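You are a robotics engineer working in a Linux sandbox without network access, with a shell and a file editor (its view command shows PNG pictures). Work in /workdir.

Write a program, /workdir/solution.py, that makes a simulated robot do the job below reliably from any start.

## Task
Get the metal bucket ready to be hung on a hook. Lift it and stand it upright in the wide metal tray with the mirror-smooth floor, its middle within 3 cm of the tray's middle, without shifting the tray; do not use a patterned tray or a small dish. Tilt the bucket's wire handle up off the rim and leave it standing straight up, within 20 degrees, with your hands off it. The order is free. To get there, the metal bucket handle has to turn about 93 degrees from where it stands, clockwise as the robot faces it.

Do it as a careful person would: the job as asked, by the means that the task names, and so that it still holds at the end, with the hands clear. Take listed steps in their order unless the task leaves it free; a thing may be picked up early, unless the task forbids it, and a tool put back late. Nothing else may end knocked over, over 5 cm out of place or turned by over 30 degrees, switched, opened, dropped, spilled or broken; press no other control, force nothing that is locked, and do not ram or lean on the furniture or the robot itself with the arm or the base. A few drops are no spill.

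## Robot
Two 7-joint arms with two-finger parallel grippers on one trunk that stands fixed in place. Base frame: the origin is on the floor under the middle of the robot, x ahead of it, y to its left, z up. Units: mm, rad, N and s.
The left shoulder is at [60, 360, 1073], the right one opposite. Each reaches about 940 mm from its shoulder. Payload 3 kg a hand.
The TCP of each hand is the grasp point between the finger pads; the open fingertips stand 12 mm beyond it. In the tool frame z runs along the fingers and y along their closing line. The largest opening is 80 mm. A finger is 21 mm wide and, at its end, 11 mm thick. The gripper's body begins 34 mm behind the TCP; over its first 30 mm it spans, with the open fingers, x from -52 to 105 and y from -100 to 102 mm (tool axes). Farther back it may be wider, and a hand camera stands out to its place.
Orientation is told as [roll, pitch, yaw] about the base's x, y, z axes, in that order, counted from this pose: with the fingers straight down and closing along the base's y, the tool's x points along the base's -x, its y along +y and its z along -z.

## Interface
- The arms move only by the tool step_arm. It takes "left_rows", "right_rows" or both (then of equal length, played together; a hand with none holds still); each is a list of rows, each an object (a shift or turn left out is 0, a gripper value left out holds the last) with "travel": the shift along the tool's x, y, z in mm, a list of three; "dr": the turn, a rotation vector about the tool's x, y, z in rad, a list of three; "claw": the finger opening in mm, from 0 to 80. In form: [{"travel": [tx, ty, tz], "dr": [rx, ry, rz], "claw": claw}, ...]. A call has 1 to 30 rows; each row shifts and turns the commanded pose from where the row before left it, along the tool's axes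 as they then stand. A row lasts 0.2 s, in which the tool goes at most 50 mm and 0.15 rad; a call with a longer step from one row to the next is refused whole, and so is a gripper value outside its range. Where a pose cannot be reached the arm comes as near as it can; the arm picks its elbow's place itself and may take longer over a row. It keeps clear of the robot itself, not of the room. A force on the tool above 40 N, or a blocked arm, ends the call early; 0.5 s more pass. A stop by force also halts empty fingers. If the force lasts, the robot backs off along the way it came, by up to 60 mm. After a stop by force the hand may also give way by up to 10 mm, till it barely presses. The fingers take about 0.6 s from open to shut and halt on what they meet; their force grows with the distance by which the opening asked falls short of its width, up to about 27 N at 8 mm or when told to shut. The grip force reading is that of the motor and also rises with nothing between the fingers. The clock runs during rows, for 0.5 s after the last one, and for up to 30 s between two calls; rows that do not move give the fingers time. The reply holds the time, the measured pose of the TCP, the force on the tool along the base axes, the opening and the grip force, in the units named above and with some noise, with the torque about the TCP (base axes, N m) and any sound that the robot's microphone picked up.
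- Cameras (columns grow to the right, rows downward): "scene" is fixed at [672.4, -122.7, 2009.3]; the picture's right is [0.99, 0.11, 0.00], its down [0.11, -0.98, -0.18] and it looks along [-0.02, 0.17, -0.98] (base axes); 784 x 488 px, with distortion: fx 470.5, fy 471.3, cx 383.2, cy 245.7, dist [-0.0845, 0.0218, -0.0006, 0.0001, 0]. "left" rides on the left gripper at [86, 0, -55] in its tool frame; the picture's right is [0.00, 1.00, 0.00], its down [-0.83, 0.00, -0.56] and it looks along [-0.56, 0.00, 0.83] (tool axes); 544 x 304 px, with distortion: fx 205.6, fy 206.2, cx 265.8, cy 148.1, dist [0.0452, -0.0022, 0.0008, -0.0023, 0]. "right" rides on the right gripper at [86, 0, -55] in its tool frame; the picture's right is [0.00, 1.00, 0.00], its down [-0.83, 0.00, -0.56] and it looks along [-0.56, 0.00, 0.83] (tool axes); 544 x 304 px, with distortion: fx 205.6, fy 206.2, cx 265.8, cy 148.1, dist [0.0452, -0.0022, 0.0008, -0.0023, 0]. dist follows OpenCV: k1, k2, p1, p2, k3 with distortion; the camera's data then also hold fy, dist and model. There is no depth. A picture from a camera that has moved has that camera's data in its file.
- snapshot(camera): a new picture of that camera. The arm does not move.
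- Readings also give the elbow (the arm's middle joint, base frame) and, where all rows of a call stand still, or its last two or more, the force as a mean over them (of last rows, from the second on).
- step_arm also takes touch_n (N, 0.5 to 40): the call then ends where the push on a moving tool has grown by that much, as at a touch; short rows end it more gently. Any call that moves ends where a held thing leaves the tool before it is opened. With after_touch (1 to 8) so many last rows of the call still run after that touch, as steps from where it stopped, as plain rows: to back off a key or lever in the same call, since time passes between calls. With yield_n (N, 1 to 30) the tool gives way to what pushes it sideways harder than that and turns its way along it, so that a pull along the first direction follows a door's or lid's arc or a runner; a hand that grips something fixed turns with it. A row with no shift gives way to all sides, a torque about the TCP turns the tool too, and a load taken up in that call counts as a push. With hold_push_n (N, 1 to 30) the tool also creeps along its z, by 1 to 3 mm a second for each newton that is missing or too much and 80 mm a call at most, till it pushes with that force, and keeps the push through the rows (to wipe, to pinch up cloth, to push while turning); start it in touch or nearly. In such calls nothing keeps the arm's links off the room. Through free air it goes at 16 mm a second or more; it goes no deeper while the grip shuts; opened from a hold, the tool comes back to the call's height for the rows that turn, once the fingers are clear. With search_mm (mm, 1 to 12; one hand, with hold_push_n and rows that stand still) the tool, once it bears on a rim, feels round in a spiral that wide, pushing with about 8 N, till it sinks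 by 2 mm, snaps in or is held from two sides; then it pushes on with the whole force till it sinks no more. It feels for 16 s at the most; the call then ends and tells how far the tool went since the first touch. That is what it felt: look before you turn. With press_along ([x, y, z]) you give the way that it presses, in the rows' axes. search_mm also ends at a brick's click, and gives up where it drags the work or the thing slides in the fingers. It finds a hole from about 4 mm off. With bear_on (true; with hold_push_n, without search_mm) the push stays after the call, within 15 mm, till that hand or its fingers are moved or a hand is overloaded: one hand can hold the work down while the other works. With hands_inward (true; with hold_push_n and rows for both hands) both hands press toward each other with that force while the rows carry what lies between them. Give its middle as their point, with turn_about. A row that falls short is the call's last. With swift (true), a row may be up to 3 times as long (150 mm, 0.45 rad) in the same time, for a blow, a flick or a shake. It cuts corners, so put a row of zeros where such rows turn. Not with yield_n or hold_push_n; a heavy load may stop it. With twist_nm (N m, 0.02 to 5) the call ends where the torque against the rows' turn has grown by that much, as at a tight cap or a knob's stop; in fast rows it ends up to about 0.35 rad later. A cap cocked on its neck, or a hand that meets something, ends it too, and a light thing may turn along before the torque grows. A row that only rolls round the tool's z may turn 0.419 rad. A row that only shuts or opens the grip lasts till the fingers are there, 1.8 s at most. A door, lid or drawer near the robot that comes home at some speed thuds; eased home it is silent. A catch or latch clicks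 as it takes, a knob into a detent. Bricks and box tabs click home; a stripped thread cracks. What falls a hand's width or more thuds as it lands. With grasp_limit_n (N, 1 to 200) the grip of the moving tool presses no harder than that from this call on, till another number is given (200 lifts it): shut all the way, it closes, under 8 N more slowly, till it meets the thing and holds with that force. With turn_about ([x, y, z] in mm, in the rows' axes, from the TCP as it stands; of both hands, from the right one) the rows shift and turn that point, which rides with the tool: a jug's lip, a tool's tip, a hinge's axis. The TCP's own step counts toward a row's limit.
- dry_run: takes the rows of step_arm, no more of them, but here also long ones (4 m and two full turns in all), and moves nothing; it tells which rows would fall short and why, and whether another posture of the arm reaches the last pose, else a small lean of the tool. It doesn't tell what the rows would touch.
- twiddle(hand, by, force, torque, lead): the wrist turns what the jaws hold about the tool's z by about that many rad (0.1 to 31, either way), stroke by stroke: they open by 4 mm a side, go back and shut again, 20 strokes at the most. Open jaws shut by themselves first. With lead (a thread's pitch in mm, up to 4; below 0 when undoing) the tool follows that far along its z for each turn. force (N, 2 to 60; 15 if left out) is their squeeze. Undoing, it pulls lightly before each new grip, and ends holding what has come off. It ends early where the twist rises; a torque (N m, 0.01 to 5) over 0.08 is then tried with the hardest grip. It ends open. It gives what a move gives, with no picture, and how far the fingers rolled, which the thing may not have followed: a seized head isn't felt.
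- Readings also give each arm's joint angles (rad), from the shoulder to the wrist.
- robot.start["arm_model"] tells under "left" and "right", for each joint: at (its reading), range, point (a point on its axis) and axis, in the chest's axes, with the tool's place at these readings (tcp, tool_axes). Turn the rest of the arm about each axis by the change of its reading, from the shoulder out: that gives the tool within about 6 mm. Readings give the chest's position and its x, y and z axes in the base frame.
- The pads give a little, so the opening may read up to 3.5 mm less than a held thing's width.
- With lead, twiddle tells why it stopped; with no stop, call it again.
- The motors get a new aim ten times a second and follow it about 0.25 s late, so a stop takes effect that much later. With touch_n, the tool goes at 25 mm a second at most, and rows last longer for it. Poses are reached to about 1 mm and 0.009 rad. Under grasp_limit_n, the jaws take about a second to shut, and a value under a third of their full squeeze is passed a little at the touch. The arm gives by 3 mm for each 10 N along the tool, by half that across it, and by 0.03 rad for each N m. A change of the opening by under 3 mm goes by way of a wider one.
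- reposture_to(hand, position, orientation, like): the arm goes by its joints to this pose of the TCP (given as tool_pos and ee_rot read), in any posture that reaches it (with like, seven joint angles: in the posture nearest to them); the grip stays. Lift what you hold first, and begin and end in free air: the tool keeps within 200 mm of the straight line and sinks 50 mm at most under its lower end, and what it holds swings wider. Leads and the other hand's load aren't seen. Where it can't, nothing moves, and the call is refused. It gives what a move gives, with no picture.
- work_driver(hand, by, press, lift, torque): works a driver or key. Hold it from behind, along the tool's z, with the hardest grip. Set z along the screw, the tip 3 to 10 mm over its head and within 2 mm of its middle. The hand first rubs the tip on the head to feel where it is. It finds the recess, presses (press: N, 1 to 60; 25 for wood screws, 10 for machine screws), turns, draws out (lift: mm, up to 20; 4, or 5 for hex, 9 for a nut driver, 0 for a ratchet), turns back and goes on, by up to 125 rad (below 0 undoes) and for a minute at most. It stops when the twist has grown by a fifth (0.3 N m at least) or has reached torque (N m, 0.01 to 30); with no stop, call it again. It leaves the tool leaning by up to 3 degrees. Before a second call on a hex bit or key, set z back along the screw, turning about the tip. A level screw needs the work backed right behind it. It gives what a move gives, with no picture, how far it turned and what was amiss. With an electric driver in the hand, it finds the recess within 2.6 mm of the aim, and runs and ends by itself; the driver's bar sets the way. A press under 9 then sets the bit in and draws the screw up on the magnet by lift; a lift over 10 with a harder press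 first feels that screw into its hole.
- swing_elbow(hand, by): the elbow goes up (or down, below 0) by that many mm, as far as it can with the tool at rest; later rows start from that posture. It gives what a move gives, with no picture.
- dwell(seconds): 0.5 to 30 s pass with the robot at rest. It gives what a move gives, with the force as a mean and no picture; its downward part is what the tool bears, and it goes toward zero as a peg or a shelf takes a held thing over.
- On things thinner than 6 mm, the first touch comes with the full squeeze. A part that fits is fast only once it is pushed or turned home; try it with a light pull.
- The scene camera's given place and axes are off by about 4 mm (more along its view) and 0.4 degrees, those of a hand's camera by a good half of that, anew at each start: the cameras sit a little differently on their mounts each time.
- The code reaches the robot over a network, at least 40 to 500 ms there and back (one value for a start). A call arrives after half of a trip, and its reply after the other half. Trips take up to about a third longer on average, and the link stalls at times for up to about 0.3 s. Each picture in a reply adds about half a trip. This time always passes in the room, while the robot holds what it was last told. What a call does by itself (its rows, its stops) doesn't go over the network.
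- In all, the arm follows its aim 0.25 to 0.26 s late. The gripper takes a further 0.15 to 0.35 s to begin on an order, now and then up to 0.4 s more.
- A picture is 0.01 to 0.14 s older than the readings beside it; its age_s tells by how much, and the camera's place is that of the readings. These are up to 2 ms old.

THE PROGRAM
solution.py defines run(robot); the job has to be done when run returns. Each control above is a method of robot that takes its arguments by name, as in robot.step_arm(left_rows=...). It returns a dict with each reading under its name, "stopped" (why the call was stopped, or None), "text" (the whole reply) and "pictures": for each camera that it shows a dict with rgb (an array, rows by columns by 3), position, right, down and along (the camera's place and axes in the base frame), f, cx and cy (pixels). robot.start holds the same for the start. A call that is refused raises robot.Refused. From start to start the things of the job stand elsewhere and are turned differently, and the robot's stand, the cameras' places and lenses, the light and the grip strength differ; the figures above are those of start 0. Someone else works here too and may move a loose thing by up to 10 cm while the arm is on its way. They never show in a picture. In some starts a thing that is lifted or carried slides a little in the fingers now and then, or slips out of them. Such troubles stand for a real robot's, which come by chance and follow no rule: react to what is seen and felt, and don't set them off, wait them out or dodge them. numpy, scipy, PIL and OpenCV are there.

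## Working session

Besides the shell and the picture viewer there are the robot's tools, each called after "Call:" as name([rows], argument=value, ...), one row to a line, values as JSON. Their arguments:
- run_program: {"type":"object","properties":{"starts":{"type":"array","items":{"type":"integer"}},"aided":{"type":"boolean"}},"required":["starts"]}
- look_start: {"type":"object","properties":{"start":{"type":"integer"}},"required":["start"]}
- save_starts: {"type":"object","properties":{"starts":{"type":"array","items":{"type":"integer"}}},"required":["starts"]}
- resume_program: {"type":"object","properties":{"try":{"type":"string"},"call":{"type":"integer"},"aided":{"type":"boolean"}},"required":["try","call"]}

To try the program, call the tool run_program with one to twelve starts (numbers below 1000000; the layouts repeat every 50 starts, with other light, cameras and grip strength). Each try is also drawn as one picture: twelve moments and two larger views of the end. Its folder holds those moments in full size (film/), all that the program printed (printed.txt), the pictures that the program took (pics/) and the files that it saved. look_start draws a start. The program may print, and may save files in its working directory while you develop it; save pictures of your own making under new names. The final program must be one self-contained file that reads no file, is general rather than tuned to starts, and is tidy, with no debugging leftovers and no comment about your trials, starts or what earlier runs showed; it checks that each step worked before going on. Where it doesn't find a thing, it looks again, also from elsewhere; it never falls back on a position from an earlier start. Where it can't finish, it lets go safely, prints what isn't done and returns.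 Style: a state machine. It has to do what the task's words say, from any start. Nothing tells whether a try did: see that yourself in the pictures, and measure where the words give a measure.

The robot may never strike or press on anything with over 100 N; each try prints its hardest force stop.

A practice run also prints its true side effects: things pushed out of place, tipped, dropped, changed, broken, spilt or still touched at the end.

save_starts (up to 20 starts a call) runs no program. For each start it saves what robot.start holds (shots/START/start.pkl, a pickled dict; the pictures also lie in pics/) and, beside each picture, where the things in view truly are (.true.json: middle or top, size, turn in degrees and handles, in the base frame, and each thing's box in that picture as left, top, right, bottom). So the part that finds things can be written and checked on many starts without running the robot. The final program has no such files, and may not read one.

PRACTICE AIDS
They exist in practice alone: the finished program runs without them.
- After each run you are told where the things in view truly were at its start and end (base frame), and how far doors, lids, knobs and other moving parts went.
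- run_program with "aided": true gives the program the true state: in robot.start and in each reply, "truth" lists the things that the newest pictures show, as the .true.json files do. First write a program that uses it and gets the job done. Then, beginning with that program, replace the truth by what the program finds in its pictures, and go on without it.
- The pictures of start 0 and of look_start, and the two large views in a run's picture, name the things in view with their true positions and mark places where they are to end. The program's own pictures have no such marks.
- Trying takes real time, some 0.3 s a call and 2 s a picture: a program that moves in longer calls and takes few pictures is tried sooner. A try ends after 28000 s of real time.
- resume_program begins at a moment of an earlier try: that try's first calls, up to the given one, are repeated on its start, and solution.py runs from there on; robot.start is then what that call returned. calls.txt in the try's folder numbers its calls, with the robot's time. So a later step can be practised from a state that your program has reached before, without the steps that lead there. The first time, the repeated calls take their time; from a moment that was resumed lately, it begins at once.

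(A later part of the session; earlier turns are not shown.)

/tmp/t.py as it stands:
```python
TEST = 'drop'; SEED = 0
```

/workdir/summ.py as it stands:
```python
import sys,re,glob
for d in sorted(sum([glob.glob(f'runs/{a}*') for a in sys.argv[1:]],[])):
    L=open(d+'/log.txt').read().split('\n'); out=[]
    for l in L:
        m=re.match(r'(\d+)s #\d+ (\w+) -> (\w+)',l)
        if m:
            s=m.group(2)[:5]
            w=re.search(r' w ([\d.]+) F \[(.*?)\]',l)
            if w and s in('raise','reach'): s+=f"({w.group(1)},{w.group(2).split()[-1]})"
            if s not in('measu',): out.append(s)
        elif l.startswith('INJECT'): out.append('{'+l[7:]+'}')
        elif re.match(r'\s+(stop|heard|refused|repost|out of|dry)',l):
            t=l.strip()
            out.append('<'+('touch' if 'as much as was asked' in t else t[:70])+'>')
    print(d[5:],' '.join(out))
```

```bash
cd /workdir && python3 summ.py 025 | cut -c1-420; for s in 20 21 24 23; do echo == $s; grep -v "fit r" runs/025_start$s/log.txt | grep -A17 "INJECT" | sed -e 's/ q \[.*//' -e 's/  */ /g' | cut -c1-170; done
```

```text
025_start14 surve inspe turn inspe raise(5.3,-1.9) lift {drop at gap 0} relea inspe searc searc <dry left hand would fall short: row 4 (row 4: the arm would meet the o> <refused reposture_to it found no way there; nothing moved> <dry left hand would fall short: row 4 (row 4: the arm would meet the o> <refused reposture_to it found no way there; nothing moved> inspe turn <dry left hand would fall short: row 4 (row 4: 
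025_start16 surve inspe turn inspe turn inspe raise(5.1,-1.8) lift {drop at gap 0} relea inspe searc <dry left hand would fall short: row 4 (row 4: the arm would meet the o> <refused reposture_to it found no way there; nothing moved> inspe inspe turn <dry left hand would fall short: row 4 (row 4: the arm would meet the o> <refused reposture_to it found no way there; nothing moved> inspe raise(35.0,0.) inspe raise(4.4
025_start18 surve inspe turn inspe raise(4.7,-1.7) lift {drop at gap 200} relea inspe inspe reach(4.8,-2.2) lift carry align align <touch> set_d relea inspe finis
025_start19 surve inspe turn inspe raise(4.7,-3.5) lift {drop at gap 130} relea inspe searc <dry left hand would fall short: row 4 (row 4: the arm would meet the o> <refused reposture_to it found no way there; nothing moved> inspe <stop@94 stopped in row 23 (right hand): the held thing left the tool; > turn <dry left hand would fall short: row 4 (row 4: the arm would meet the o> <refused reposture_to it found no way 
025_start20 surve inspe turn inspe raise(5.3,-5.) lift {drop at gap 0} relea inspe <heard: thud, thud, thud> searc searc searc searc give_ finis
025_start21 surve inspe turn inspe raise(5.2,-2.2) lift {drop at gap 0} relea inspe <dry left hand would fall short: row 3, 4 (row 3: the arm would meet th> <refused reposture_to it found no way there; nothing moved> inspe turn <dry left hand would fall short: row 4 (row 4: the arm would meet the o> <refused reposture_to it found no way there; nothing moved> inspe reach(4.8,-8.7) lift carry align find_ carry align al
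025_start23 surve inspe turn inspe raise(5.1,-5.3) lift {drop at gap 60} relea inspe inspe <touch> turn inspe turn inspe reach(5.0,-9.2) lift carry align <touch> set_d relea inspe finis
025_start24 surve inspe turn inspe raise(5.1,-4.) lift {drop at gap 0} relea inspe searc searc searc inspe inspe inspe turn inspe turn inspe raise(5.1,-1.4) lift carry align <touch> set_d relea inspe finis
== 20
INJECT drop at gap 0
126s #81 release -> MEASURE_TRAY pivot [ 678.3 -344.9 992. ] tilt 0.0 tray [ 717.4 -300. ]
 true [607.0, -424.0, 1031.0] tilt 30 facing -129.3 now -13.7 [716.0, -302.0, 765.0]
131s #84 measure_tray -> INSPECT pivot [ 678.3 -344.9 992. ] tilt 0.0 tray [ 717.4 -300. ]
 true [613.0, -493.0, 1068.0] tilt 5 facing -63.9 now 1.1 [654.0, -405.0, 765.0]
136s #87 inspect -> SEARCH tray [ 717.4 -300. ]
 true [621.0, -469.0, 1066.0] tilt 8 facing -65.5 now -1.2 [654.0, -405.0, 765.0]
 heard: thud, thud, thud
153s #104 search -> SEARCH tray [ 717.4 -300. ]
 true [345.0, -779.0, 146.0] tilt 79 facing -115.3 now 92.7 [655.0, -402.0, 765.0]
168s #121 search -> SEARCH tray [ 717.4 -300. ]
 true [258.0, -745.0, 146.0] tilt 80 facing -114.3 now 92.1 [655.0, -402.0, 765.0]
184s #137 search -> SEARCH tray [ 717.4 -300. ]
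 true [258.0, -745.0, 146.0] tilt 80 facing -114.3 now 92.1 [655.0, -402.0, 765.0]
199s #153 search -> SEARCH tray [ 717.4 -300. ]
 true [258.0, -745.0, 146.0] tilt 80 facing -114.3 now 92.1 [655.0, -402.0, 765.0]
199s #153 give_up -> FINISH tray [ 717.4 -300. ]
 true [258.0, -745.0, 146.0] tilt 80 facing -114.3 now 92.1 [655.0, -402.0, 765.0]
== 21
INJECT drop at gap 0
109s #79 release -> MEASURE_TRAY pivot [ 639.9 -251.6 992. ] tilt 0.0 tray [ 669.7 -202.2]
 true [588.0, -345.0, 1033.0] tilt 29 facing -118.9 now -13.7 [668.0, -205.0, 765.0]
114s #82 measure_tray -> INSPECT pivot [ 639.9 -251.6 992. ] tilt 0.0 tray [ 669.7 -202.2]
 true [574.0, -390.0, 1066.0] tilt 5 facing -55.2 now 0.2 [607.0, -327.0, 765.0]
118s #85 inspect -> INSPECT pivot [ 609.5 -334.2 994. ] tilt 0.2 tray [ 669.7 -202.2]
 true [607.0, -330.0, 995.0] tilt 0 facing -38.5 now 8.8 [605.0, -327.0, 765.0]
 dry left hand would fall short: row 3, 4 (row 3: the arm would meet the other arm; short by 4.0 mm and 0.0 rad; no clear posture reaches the last pose from here; it does
 refused reposture_to it found no way there; nothing moved
122s #93 inspect -> TURN pivot [ 607.4 -333. 994. ] tilt 0.2 facing 141.0 lean -10.0 tray [ 669.7 -202.2]
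 true [607.0, -330.0, 995.0] tilt 0 facing -38.5 now 8.8 [605.0, -327.0, 765.0]
 drag right True w 9.8 F [ 2.1 -1.8 3.7] from [ 725.6 -401.2 1007.7] to [ 700.8 -233.4 1007.7] TILT 0
145s #104 turn -> MEASURE_TRAY pivot [ 607.4 -333. 994. ] tilt 0.2 facing 141.0 lean -10.0 tray [ 669.7 -202.2]
 true [613.0, -338.0, 995.0] tilt 0 facing 42.2 now 34.7 [605.0, -330.0, 765.0]
148s #108 measure_tray -> INSPECT pivot [ 607.4 -333. 994. ] tilt 0.2 facing 141.0 lean -10.0 tray [ 669.7 -202.2]
 true [613.0, -338.0, 995.0] tilt 0 facing 42.2 now -7.3 [605.0, -330.0, 765.0]
 dry left hand would fall short: row 4 (row 4: the arm would meet the other arm; short by 30.0 mm and 0.017 rad; no clear posture reaches the last pose from here; it does
 refused reposture_to it found no way there; nothing moved
== 24
INJECT drop at gap 0
110s #81 release -> MEASURE_TRAY pivot [ 625.6 -234.5 992. ] tilt 0.0 tray [ 654.4 -182.7]
 true [572.0, -324.0, 1031.0] tilt 29 facing -118.6 now -13.4 [651.0, -184.0, 765.0]
114s #84 measure_tray -> INSPECT pivot [ 625.6 -234.5 992. ] tilt 0.0 tray [669.3 -63. ]
 true [554.0, -370.0, 1069.0] tilt 3 facing -70.7 now -0.2 [598.0, -314.0, 765.0]
118s #87 inspect -> SEARCH tray [669.3 -63. ]
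 true [559.0, -352.0, 1069.0] tilt 6 facing -68.8 now 0.1 [598.0, -314.0, 765.0]
134s #104 search -> SEARCH tray [669.3 -63. ]
 true [712.0, -412.0, 1024.0] tilt 4 facing -70.1 now -7.7 [598.0, -316.0, 783.0]
138s #109 search -> MEASURE_TRAY pivot [ 771. -384. 992.] tilt 0.0 tray [669.3 -63. ]
 true [769.0, -380.0, 1008.0] tilt 15 facing -93.0 now -93.0 [560.0, -310.0, 765.0]
141s #112 measure_tray -> SEARCH pivot [ 771. -384. 992.] tilt 0.0
 true [769.0, -380.0, 1008.0] tilt 15 facing -93.0 now -93.0 [560.0, -310.0, 765.0]
146s #117 search -> MEASURE_TRAY pivot [ 771. -384. 992.] tilt 0.0 tray [ 558. -306.]
 true [769.0, -380.0, 1008.0] tilt 15 facing -93.0 now -93.0 [560.0, -310.0, 765.0]
148s #120 measure_tray -> INSPECT pivot [ 771. -384. 992.] tilt 0.0 tray [ 556.5 -313.7]
 true [769.0, -380.0, 1008.0] tilt 15 facing -93.0 now -93.0 [560.0, -310.0, 765.0]
152s #123 inspect -> INSPECT pivot [ 831.2 -496.2 990.4] tilt 1.8 tray [ 556.5 -313.7]
== 23
INJECT drop at gap 60
132s #67 release -> MEASURE_TRAY pivot [ 712.4 -241. 992. ] tilt 0.0 tray [ 751.4 -249.1]
 true [736.0, -253.0, 1006.0] tilt 8 facing -107.5 now 1.6 [750.0, -254.0, 765.0]
137s #70 measure_tray -> INSPECT pivot [ 712.4 -241. 992. ] tilt 0.0 tray [ 751.4 -249.1]
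 true [736.0, -253.0, 1006.0] tilt 8 facing -107.5 now 1.6 [750.0, -254.0, 765.0]
146s #76 inspect -> INSPECT pivot [ 750.1 -245.5 992.3] tilt 4.6 tray [ 751.4 -249.1]
 true [736.0, -253.0, 1006.0] tilt 8 facing -107.5 now 1.6 [750.0, -254.0, 765.0]
153s #82 inspect -> TURN pivot [ 738.2 -254.7 1001.9] tilt 6.9 facing 129.3 lean 76.0 tray [ 751.4 -249.1]
 true [736.0, -253.0, 1006.0] tilt 8 facing -107.5 now 1.6 [750.0, -254.0, 765.0]
 stop@88 stopped in row 3 (right hand): the force on the tool changed by as much as was asked; the commanded 
170s #89 turn -> MEASURE_TRAY pivot [ 738.9 -256.5 1003.7] tilt 6.9 facing 129.3 lean 76.0 tray [ 751.4 -249.1]
 true [736.0, -253.0, 1006.0] tilt 8 facing -107.5 now 1.7 [750.0, -254.0, 765.0]
176s #93 measure_tray -> INSPECT pivot [ 738.9 -256.5 1003.7] tilt 6.9 facing 129.3 lean 76.0 tray [ 746.7 -251.4]
 true [736.0, -253.0, 1006.0] tilt 8 facing -107.5 now 1.7 [750.0, -254.0, 765.0]
185s #99 inspect -> TURN pivot [ 734.1 -251.9 1009.3] tilt 8.2 facing -108.0 lean 2.0 tray [ 746.7 -251.4]
 true [736.0, -253.0, 1006.0] tilt 8 facing -107.5 now 1.7 [750.0, -254.0, 765.0]
 drag right True w 9.2 F [-0.7 -0.2 1.2] from [ 668.3 -370.3 1030.7] to [ 620.6 -325.8 1030.7] TILT 8
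211s #110 turn -> MEASURE_TRAY pivot [ 734.1 -251.9 1009.3] tilt 8.2 facing -108.0 lean 2.0 tray [ 746.7 -251.4]
```

```bash
cd /workdir && ls && cat build.sh test.sh && wc -l parts/* && cat parts/a_head.py
```

```text
build.sh
e1.py
e2.py
e3.py
e4.py
e5.py
e6.py
e7.py
g1.py
mont.py
parts
parts_v1
pics
prof.py
recs.py
res.py
runs
shots
sol_v1.py
solution.py
start0
summ.py
t1.py
t10.py
t11.py
t12.py
t13.py
t14.py
t2.py
t3.py
t4.py
t5.py
t6.py
t7.py
t8.py
t9.py
tab.py
test.sh
up.py
util.py
v
xlib.py
z.py
#!/bin/bash
cd /workdir
cat parts/a_head.py parts/b_vision.py parts/c_arm.py parts/d_job.py "$@" > solution.py && python3 -c "import ast;ast.parse(open('solution.py').read())" && wc -l solution.py
#!/bin/bash
echo "TEST = '$1'; SEED = ${2:-0}" > /tmp/t.py; ./build.sh parts/z_dev.py /tmp/t.py parts/z_test.py
  150 parts/a_head.py
  204 parts/b_vision.py
  141 parts/c_arm.py
  447 parts/d_job.py
   66 parts/z_dev.py
   46 parts/z_test.py
 1054 total
"""Stand the metal bucket in the plain tray and leave its wire handle upright.

A state machine.  The bucket and the tray are found as circles in the pictures.
If the handle does not face the carrying hand, the bucket is first slid and
turned by its lip.  One slanted finger then scoops the wire up, the hand takes
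the handle with a finger under it, and sets the bucket down in the tray.

Units: mm, rad, N and s, in the robot's base frame.
"""
from collections import Counter
from dataclasses import dataclass
from enum import Enum, auto
from typing import NamedTuple

import cv2
import numpy as np
from scipy import ndimage, signal
from scipy.spatial.transform import Rotation

UP = np.array([0.0, 0.0, 1.0])
FLAT = np.array([1.0, 1.0, 0.0])
deg = np.radians

# The bucket, measured from the midpoint between the handle's two pivots.
HANDLE_RADIUS = 146.0
HANDLE_REST = deg(93)
WIRE_THICKNESS = 5.0
LIP_RADIUS = 136.5
LIP_HEIGHT = 18.5
FOOT_RADIUS = 104.0
FOOT_DEPTH = 240.0

# The tray, measured from the table top.
TABLE_HEIGHT = 750.0
TRAY_RADIUS = 145.0
TRAY_HEIGHT = 30.0
TRAY_FLOOR = 5.0
STANDING_LIP = TABLE_HEIGHT + FOOT_DEPTH + LIP_HEIGHT + 2

# The hand and the arm.
FINGERS_DOWN = np.diag([-1.0, 1.0, -1.0])
FINGERTIP = 12.0
CAMERA_PLACE = np.array([86.0, 0.0, -55.0])
CAMERA_SLANT = deg(34.2)
WRIST_BACK = 207.0
WRIST_ASIDE = 88.0
WRIST_REACH = 719.0
WIDE_OPEN = 80.0
CLEAR_HEIGHT = 1230.0


# ------------------------------------------------------------------ geometry

def unit(v):
    return v / np.linalg.norm(v, axis=-1, keepdims=True)


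def wrap(angle):
    return (angle + np.pi) % (2 * np.pi) - np.pi


def compass(angle):
    """The level unit vector(s) at this azimuth."""
    return np.stack([np.cos(angle), np.sin(angle), np.zeros_like(angle)], -1)


def azimuth(v):
    return np.arctan2(v[1], v[0])


def level_distance(a, b):
    return float(np.linalg.norm((a - b)[:2]))


def rotation(vector):
    return Rotation.from_rotvec(vector).as_matrix()


def rotation_vector(matrix):
    return Rotation.from_matrix(matrix).as_rotvec()


def swing(a, b):
    """The shortest rotation vector that takes unit vector a to unit vector b."""
    axis = np.cross(a, b)
    size = np.linalg.norm(axis)
    return axis * (np.arctan2(size, a @ b) / size) if size > 1e-9 else np.zeros(3)


def tool_frame(z, y):
    """Tool axes as columns: fingers along z, closing along y."""
    z = unit(z)
    y = unit(y - z * (y @ z))
    return np.stack([np.cross(y, z), y, z], 1)


def slanted(outward, pitch):
    """Axes of a hand that points against `outward`, `pitch` below level, with y toward its upper finger."""
    return tool_frame(-outward * np.cos(pitch) - UP * np.sin(pitch), UP)


def raised(pose, height):
    return pose[0] + UP * height, pose[1]


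@dataclass
class Bucket:
    """Where the bucket stands, and how its handle stands if that is known."""
    pivot: np.ndarray
    axis: np.ndarray
    facing: float = None
    lean: float = None

    @classmethod
    def with_lip_at(cls, centre):
        return cls(centre - UP * LIP_HEIGHT, UP)

    def outward(self, angle):
        """The radial unit vector(s) of the bucket at this azimuth."""
        return compass(angle) @ rotation(swing(UP, self.axis)).T

    def ring(self, radius, height, angle):
        return self.pivot + self.axis * height + self.outward(angle) * radius

    def wire(self, facing, lean, along=0.0):
        """Points of a handle that leans from upright toward `facing`; 0 is its apex."""
        lean, along = np.asarray(lean)[..., None], np.asarray(along)[..., None]
        apex = self.outward(facing) * np.sin(lean) + self.axis * np.cos(lean)
        side = self.outward(facing + np.pi / 2)
        return self.pivot + HANDLE_RADIUS * (apex * np.cos(along) + side * np.sin(along))

    @property
    def lip(self):
        return self.pivot + self.axis * LIP_HEIGHT

    @property
    def foot(self):
        return self.pivot - self.axis * FOOT_DEPTH

    @property
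    def middle(self):
        return self.pivot - self.axis * (FOOT_DEPTH - LIP_HEIGHT) / 2

    @property
    def tilt(self):
        return float(np.arccos(min(1.0, self.axis[2])))

    @property
    def handle_is_up(self):
        return self.lean is not None and abs(self.lean) < deg(45)
```

```bash
cd /workdir && cat parts/b_vision.py
```

```text
# -------------------------------------------------------------------- vision

class Picture:
    """A camera's picture, read at points of the room."""

    def __init__(self, data):
        self.eye = np.array(data["position"], float)
        self.axes = np.array([data["right"], data["down"], data["along"]], float)
        self.focal = np.array([data["f"], data["fy"]], float)
        self.centre = np.array([data["cx"], data["cy"]], float)
        self.distortion = data["dist"]
        self.colour = cv2.GaussianBlur(np.log(data["rgb"].astype(np.float32) + 12), (0, 0), 0.6)

    def pixel_size(self, points):
        """How many mm one pixel covers at these points."""
        return np.maximum((points - self.eye) @ self.axes[2], 20.0) / self.focal[0]

    def project(self, points):
        """The pixels of these points, and which of them are in view."""
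        x, y, z = np.moveaxis((points - self.eye) @ self.axes.T, -1, 0)
        x, y = x / np.maximum(z, 1.0), y / np.maximum(z, 1.0)
        k1, k2, p1, p2, k3 = self.distortion
        r2 = np.minimum(x * x + y * y, 3.0)
        gain = 1 + r2 * (k1 + r2 * (k2 + r2 * k3))
        bent = np.stack([x * gain + 2 * p1 * x * y + p2 * (r2 + 2 * x * x),
                         y * gain + 2 * p2 * x * y + p1 * (r2 + 2 * y * y)], -1)
        pixels = bent * self.focal + self.centre
        limit = np.array(self.colour.shape[1::-1]) - 1
        seen = (z > 20) & (r2 < 3.0) & np.all((pixels > 1) & (pixels < limit - 1), -1)
        return np.clip(pixels, 0, limit).astype(np.float32), seen

    def read(self, points):
        """The log colour at a 2-D array of points, and which of them are in view."""
        pixels, seen = self.project(points)
        colour = cv2.remap(self.colour, pixels, None, cv2.INTER_CUBIC, borderMode=cv2.BORDER_REPLICATE)
        return colour, seen

    def thin_lines(self, directions):
        """For each direction and pixel, how clearly a thin light or dark line runs there (0 to 1)."""
        x, y = np.meshgrid(np.arange(-5, 6), np.arange(-5, 6))
        maps = []
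        for angle in np.arange(directions) * np.pi / directions:
            cos, sin = np.cos(angle), np.sin(angle)
            strip = np.clip(6 - abs(x * cos + y * sin), 0, 3) * np.clip(1 - abs(y * cos - x * sin), 0, 1)
            middle = cv2.filter2D(self.colour, -1, strip / strip.sum())
            left, right = (cv2.warpAffine(middle, np.array([[1, 0, -sin * side], [0, 1, cos * side]]),
                                          middle.shape[1::-1], borderMode=cv2.BORDER_REPLICATE)
                           for side in (-2, 2))
            ridge = np.maximum(middle - np.maximum(left, right), np.minimum(left, right) - middle)
            ridge = np.maximum(ridge.max(-1), 0)
            maps.append(cv2.dilate(ridge / (ridge + 0.04), np.ones((3, 3))))
        return np.array(maps)


def level_grid(half_width, cell):
    """Offsets of a square level grid round the origin."""
    ticks = np.arange(-int(half_width / cell), int(half_width / cell) + 1) * cell
    return np.stack(np.broadcast_arrays(ticks[None], ticks[:, None], 0.0), -1)


def is_smooth(picture, centre):
    """Whether the surface round a point is free of pattern."""
    offsets = level_grid(75.0, picture.pixel_size(centre))
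    colour, seen = picture.read(centre + offsets)
    radius = np.linalg.norm(offsets, axis=-1)
    inside = seen & (radius > 35) & (radius < 75)
    return inside.sum() > 20 and np.quantile(np.hypot(*np.gradient(colour.mean(-1)))[inside], 0.3) < 0.02


def find_rings(picture, around, span, radius, least):
    """Centres of level rings with a smooth inside, the clearest first.

    They lie within `span` of a point and at its height.  A ring's votes (up
    to 1, at `least` so many) tell how well the edges under it run along it.
    """
    cell = 3.0
    offsets = level_grid(radius + 9, cell)
    grid = around + level_grid(span + radius + 9, cell)
    colour, seen = picture.read(grid)
    dy, dx = np.gradient(cv2.GaussianBlur(colour, (0, 0), 0.8), axis=(0, 1))
    slope = dx + 1j * dy
    direction = seen * (slope ** 2).sum(-1) / ((abs(slope) ** 2).sum(-1) + 0.002)
    spoke = offsets[..., 0] + 1j * offsets[..., 1]
    ring = np.clip(1 - abs(abs(spoke) - radius + 1.5) / 7, 0, 1)
    ring /= ring.sum()
    votes = signal.fftconvolve(direction, ring * np.exp(-2j * np.angle(spoke)), "valid").real
    votes /= np.sqrt(np.maximum(signal.fftconvolve(seen, ring, "valid"), 0.3))
    margin = len(ring) // 2
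    peaks = (votes == ndimage.maximum_filter(votes, 15)) & (votes > least)
    centres = grid[margin:-margin, margin:-margin][peaks][np.argsort(-votes[peaks])]
    return [centre for centre in centres[:6] if is_smooth(picture, centre)]


class Rim(NamedTuple):
    centre: np.ndarray
    axis: np.ndarray
    quality: float


def fit_rim(picture, centre, axis, radius, spread, outer=False):
    """Shift and tilt a circle onto the upper (or `outer`) outline of a rim in the picture.

    `spread` tells how far the guess may be off: level, in height and in tilt.
    An outline is an edge with no parallel edge just beyond it.
    """
    random = np.random.default_rng(0)
    angles = np.linspace(0, 2 * np.pi, 180, endpoint=False)
    per_pixel, middle, beyond = 4, 80, 12
    across = np.arange(-middle, middle + 1)[:, None] / per_pixel
    spread = np.repeat(spread, [2, 1, 2])
    change, scatter = np.zeros(5), spread
    for blur in (10, 4, 1):
        tilted = rotation(np.append(change[3:], 0)) @ axis
        spokes = compass(angles) @ rotation(swing(UP, tilted)).T * radius
        points = centre + change[:3] + spokes
        normal = unit(np.cross(np.cross(tilted, spokes), points - picture.eye))
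        normal *= np.sign((normal * (spokes if outer else tilted)).sum(1))[:, None]
        pixel = picture.pixel_size(points)[:, None]
        colour, seen = picture.read(points[:, None] + (normal * pixel)[:, None] * across)
        slope = np.roll(colour, -2, 1) - np.roll(colour, 2, 1)
        edge = np.linalg.norm(ndimage.gaussian_filter1d(slope, 1, 0, mode="wrap"), axis=-1)
        edge /= edge + 0.07
        outline = (edge - 0.6 * np.roll(edge, -beyond, 1)) * seen * np.roll(seen, -beyond, 1)
        outline[:, :2] = outline[:, -beyond - 2:] = 0
        outline = ndimage.gaussian_filter1d(outline, blur, 1) / max(seen[:, middle].sum(), 60)
        effect = np.hstack([normal, np.cross(spokes, normal)[:, :2]]) / pixel * per_pixel
        origin = change
        for _ in range(5):
            trials = change + random.standard_normal((600, 5)) * scatter
            places = np.clip(np.rint((trials - origin) @ effect.T).astype(int) + middle, 0, 2 * middle)
            fits = outline[np.arange(len(angles)), places].sum(1)
            best = np.argsort(0.005 * ((trials / spread) ** 2).sum(1) - fits)[:30]
            change = trials[best].mean(0)
            scatter = 0.7 * trials[best].std(0) + 0.3 * scatter
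        scatter = np.maximum(scatter, spread * blur / 40)
    return Rim(centre + change[:3], rotation(np.append(change[3:], 0)) @ axis, float(fits[best].mean()))


def fit_bucket(picture, guesses, spread):
    """The bucket whose lip fits the picture best near one of these guesses, the first preferred; or None."""
    rims = [fit_rim(picture, guess.lip, guess.axis, LIP_RADIUS, spread) for guess in guesses]
    best = max(rims, key=lambda rim: rim.quality - level_distance(rim.centre, guesses[0].lip) / 1500)
    return Bucket(best.centre - best.axis * LIP_HEIGHT, best.axis) if best.quality > 0.42 else None


def track_bucket(picture, known):
    """The bucket in a hand's picture, also if it has been moved or tipped a little; or None."""
    rings = find_rings(picture, known.lip * FLAT + UP * STANDING_LIP, 150, LIP_RADIUS, 0.3)
    guesses = [known] + [Bucket.with_lip_at(ring) for ring in rings[:3]]
    return fit_bucket(picture, guesses, (8, 3, 0.03)) or fit_bucket(picture, guesses, (15, 10, 0.1))


def mean_bucket(buckets):
    return Bucket(np.mean([b.pivot for b in buckets], 0), unit(np.mean([b.axis for b in buckets], 0)))


def track_tray(picture, known):
    """The middle of the tray's rim, also if it has been moved or is half hidden; or None."""
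    guesses = [known] + find_rings(picture, known, 130, TRAY_RADIUS, 0.3)[:2]
    rims = [fit_rim(picture, guess, UP, TRAY_RADIUS, (6, 1, 0.002), outer=True) for guess in guesses]
    best = max(rims, key=lambda rim: rim.quality)
    if best.quality < 1.2 * rims[0].quality:
        best = rims[0]
    return best.centre * FLAT + UP * known[2] if best.quality > 0.25 else None


def wire_evidence(picture, bucket, facings, leans):
    """For each facing and lean, how much the picture speaks for a handle that stands so."""
    directions = 12
    lines = picture.thin_lines(directions)
    along = np.linspace(-np.pi / 2, np.pi / 2, 61)
    evidence = []
    for facing in facings:
        points = bucket.wire(facing, leans[:, None], along)
        pixels, seen = picture.project(points)
        column, row = np.moveaxis(np.rint(pixels).astype(int), -1, 0)
        course = np.gradient(pixels, axis=1)
        direction = np.rint(np.arctan2(course[..., 1], course[..., 0]) / np.pi * directions).astype(int)
        # Leave out what lies behind the wall or right in front of the lip.
        rays = points - picture.eye
        rays *= ((bucket.lip - picture.eye) @ bucket.axis / (rays @ bucket.axis))[..., None]
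        off_lip = np.linalg.norm(picture.eye + rays - bucket.lip, axis=-1) - LIP_RADIUS
        above = (points - bucket.lip) @ bucket.axis > 0
        seen &= np.where(above, abs(off_lip + 8) > 14, off_lip > 10)
        length = np.minimum(np.linalg.norm(course, axis=-1), 4.0)
        evidence.append((seen * length * (lines[direction % directions, row, column] - 0.5)).sum(1))
    return np.array(evidence)


def find_handle(views):
    """The handle's facing and lean from (picture, bucket) pairs.

    A raised handle shows in every view; one that shows nowhere lies on the far side.
    """
    facings = deg(np.arange(0.0, 360.0, 3.0))
    leans = np.append(deg(np.arange(0.0, 80.0, 2.0)), HANDLE_REST)
    evidence = sum(wire_evidence(picture, bucket, facings, leans) for picture, bucket in views)
    evidence[:, :-1] -= 25
    best, lean = np.unravel_index(evidence.argmax(), evidence.shape)
    near = abs(wrap(facings - facings[best])) < np.pi / 2
    weights = near * np.exp((evidence[:, lean] - evidence.max()) / 2)
    return azimuth(weights @ compass(facings)), leans[lean]
```

```bash
cd /workdir && cat parts/c_arm.py
```

```text
# -------------------------------------------------------------------- motion

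class Arm:
    """One arm: its last readings, its commanded pose and its moves.

    A pose is (position, axes); a way is a list of poses joined by straight lines.
    """

    def __init__(self, robot, side):
        self.robot = robot
        self.side = side
        self.sign = 1 if side == "left" else -1
        model = robot.start["arm_model"][side]
        self.shoulder = np.add(robot.start["chest position"], model["point"][1])
        self.read(robot.start)
        self.aim = self.pose

    def read(self, reply):
        turn = Rotation.from_euler("xyz", reply[self.side + "_ee_rot"]).as_matrix()
        self.pose = (np.array(reply[self.side + "_tool_pos"], float), turn @ FINGERS_DOWN)
        self.force = np.array(reply.get(self.side + "_mean force", reply[self.side + "_force"]), float)
        self.opening = reply[self.side + "_grip_width"]
        self.stopped = reply["stopped"]

    def heading(self, point):
        return azimuth(point - self.shoulder)

    def swing_and_twist(self, pose):
        """The hand's slant from straight down, and its turn from the wrist's mid position."""
        slant = swing(-UP, pose[1][:, 2])
        upright = rotation(-slant) @ pose[1] @ FINGERS_DOWN
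        neutral = self.heading(pose[0]) - self.sign * deg(45)
        return slant, wrap(azimuth(upright[:, 0]) - neutral)

    def slack(self, way):
        """By how much the arm could stretch further on this way."""
        least = np.inf
        for position, axes in way:
            span = position - axes[:, 2] * WRIST_BACK - self.shoulder
            along = span @ axes[:, 2]
            across = np.linalg.norm(span - along * axes[:, 2]) - WRIST_ASIDE
            least = min(least, WRIST_REACH - np.hypot(along, across))
            if abs(self.swing_and_twist((position, axes))[1]) > deg(150):
                return -np.inf
        return least

    def route(self, target, start=None):
        """A straight way to a pose that keeps the wrist inside its range."""
        start = start or self.aim
        (slant0, twist0), (slant1, twist1) = map(self.swing_and_twist, (start, target))
        way = []
        for s in (0.25, 0.5, 0.75):
            position = start[0] + (target[0] - start[0]) * s
            yaw = self.heading(position) - self.sign * deg(45) + twist0 + (twist1 - twist0) * s
            slant = slant0 + (slant1 - slant0) * s
            way.append((position, rotation(slant) @ rotation(UP * yaw) @ FINGERS_DOWN))
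        return way + [target]

    def rows(self, way, step, turn):
        position, axes = self.aim
        rows = []
        for goal, goal_axes in way:
            spin = rotation_vector(axes.T @ goal_axes)
            count = int(max(1, np.ceil(np.linalg.norm(goal - position) / step),
                            np.ceil(np.linalg.norm(spin) / turn)))
            for _ in range(count):
                rows.append({"travel": (axes.T @ (goal - position) / count).tolist(),
                             "dr": (spin / count).tolist()})
                axes = axes @ rotation(spin / count)
            position = goal
        return rows

    def can_follow(self, way):
        if self.slack(way) < 5:
            return False
        try:
            reply = self.robot.dry_run(**{self.side + "_rows": self.rows(way, np.inf, np.inf)})
        except self.robot.Refused:
            return False
        return "short" not in reply["text"]

    def play(self, rows, **options):
        reply = self.robot.step_arm(**{self.side + "_rows": rows}, **options)
        self.read(reply)
        return not self.stopped and "out of reach" not in reply["text"]

    def follow(self, way, step=40.0, turn=0.13, opening=None, **options):
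        """Go along a way, `step` mm and `turn` rad a row at most.  True if it got to the end."""
        rows = self.rows(way, step, turn)
        if opening is not None:
            rows[0]["claw"] = opening
        arrived = all(self.play(rows[i:i + 30], **options) for i in range(0, len(rows), 30))
        arrived = arrived and np.linalg.norm(self.pose[0] - way[-1][0]) < 15
        self.aim = way[-1] if arrived else self.pose
        return arrived

    def shift(self, by, **options):
        return self.follow([(self.aim[0] + by, self.aim[1])], **options)

    def travel(self, target, opening=None):
        """Go through free air to a pose, by the joints if the straight way falls short."""
        way = self.route(target)
        if self.can_follow(way):
            return self.follow(way, opening=opening)
        above = target[0] * FLAT + UP * max(target[0][2], CLEAR_HEIGHT)
        angles = Rotation.from_matrix(target[1] @ FINGERS_DOWN).as_euler("xyz")
        try:
            self.read(self.robot.reposture_to(hand=self.side, position=above.tolist(),
                                              orientation=angles.tolist()))
        except self.robot.Refused:
            return False
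        self.aim = self.pose
        return not self.stopped and self.follow([target], opening=opening)

    def set_fingers(self, opening):
        if not self.play([{"claw": opening}, {}, {}]):
            self.aim = self.pose

    def load(self):
        """The weight that the hand bears, as a mean at rest."""
        if not self.play([{}] * 3):
            self.aim = self.pose
        return -self.force[2]

    def park(self):
        pose = (self.shoulder + [330.0, self.sign * 90.0, 220.0], FINGERS_DOWN)
        return np.linalg.norm(self.aim[0] - pose[0]) < 20 or self.travel(pose)

    def viewing_pose(self, eye, target):
        """The hand's pose that puts its camera at `eye`, looking at `target`."""
        along = unit(target - eye)
        axes = tool_frame(along, np.cross(UP, along)) @ rotation([0, CAMERA_SLANT, 0])
        return eye - axes @ CAMERA_PLACE, axes

    def view(self, subject, target, side, stands):
        """Bring the camera to the first stand (distance, height) in reach on that side of a thing."""
        poses = [self.viewing_pose(subject * FLAT + compass(side) * distance + UP * height, target)
                 for distance, height in stands]
        return any(self.slack([pose]) > 15 and self.travel(pose, opening=WIDE_OPEN) for pose in poses)
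```

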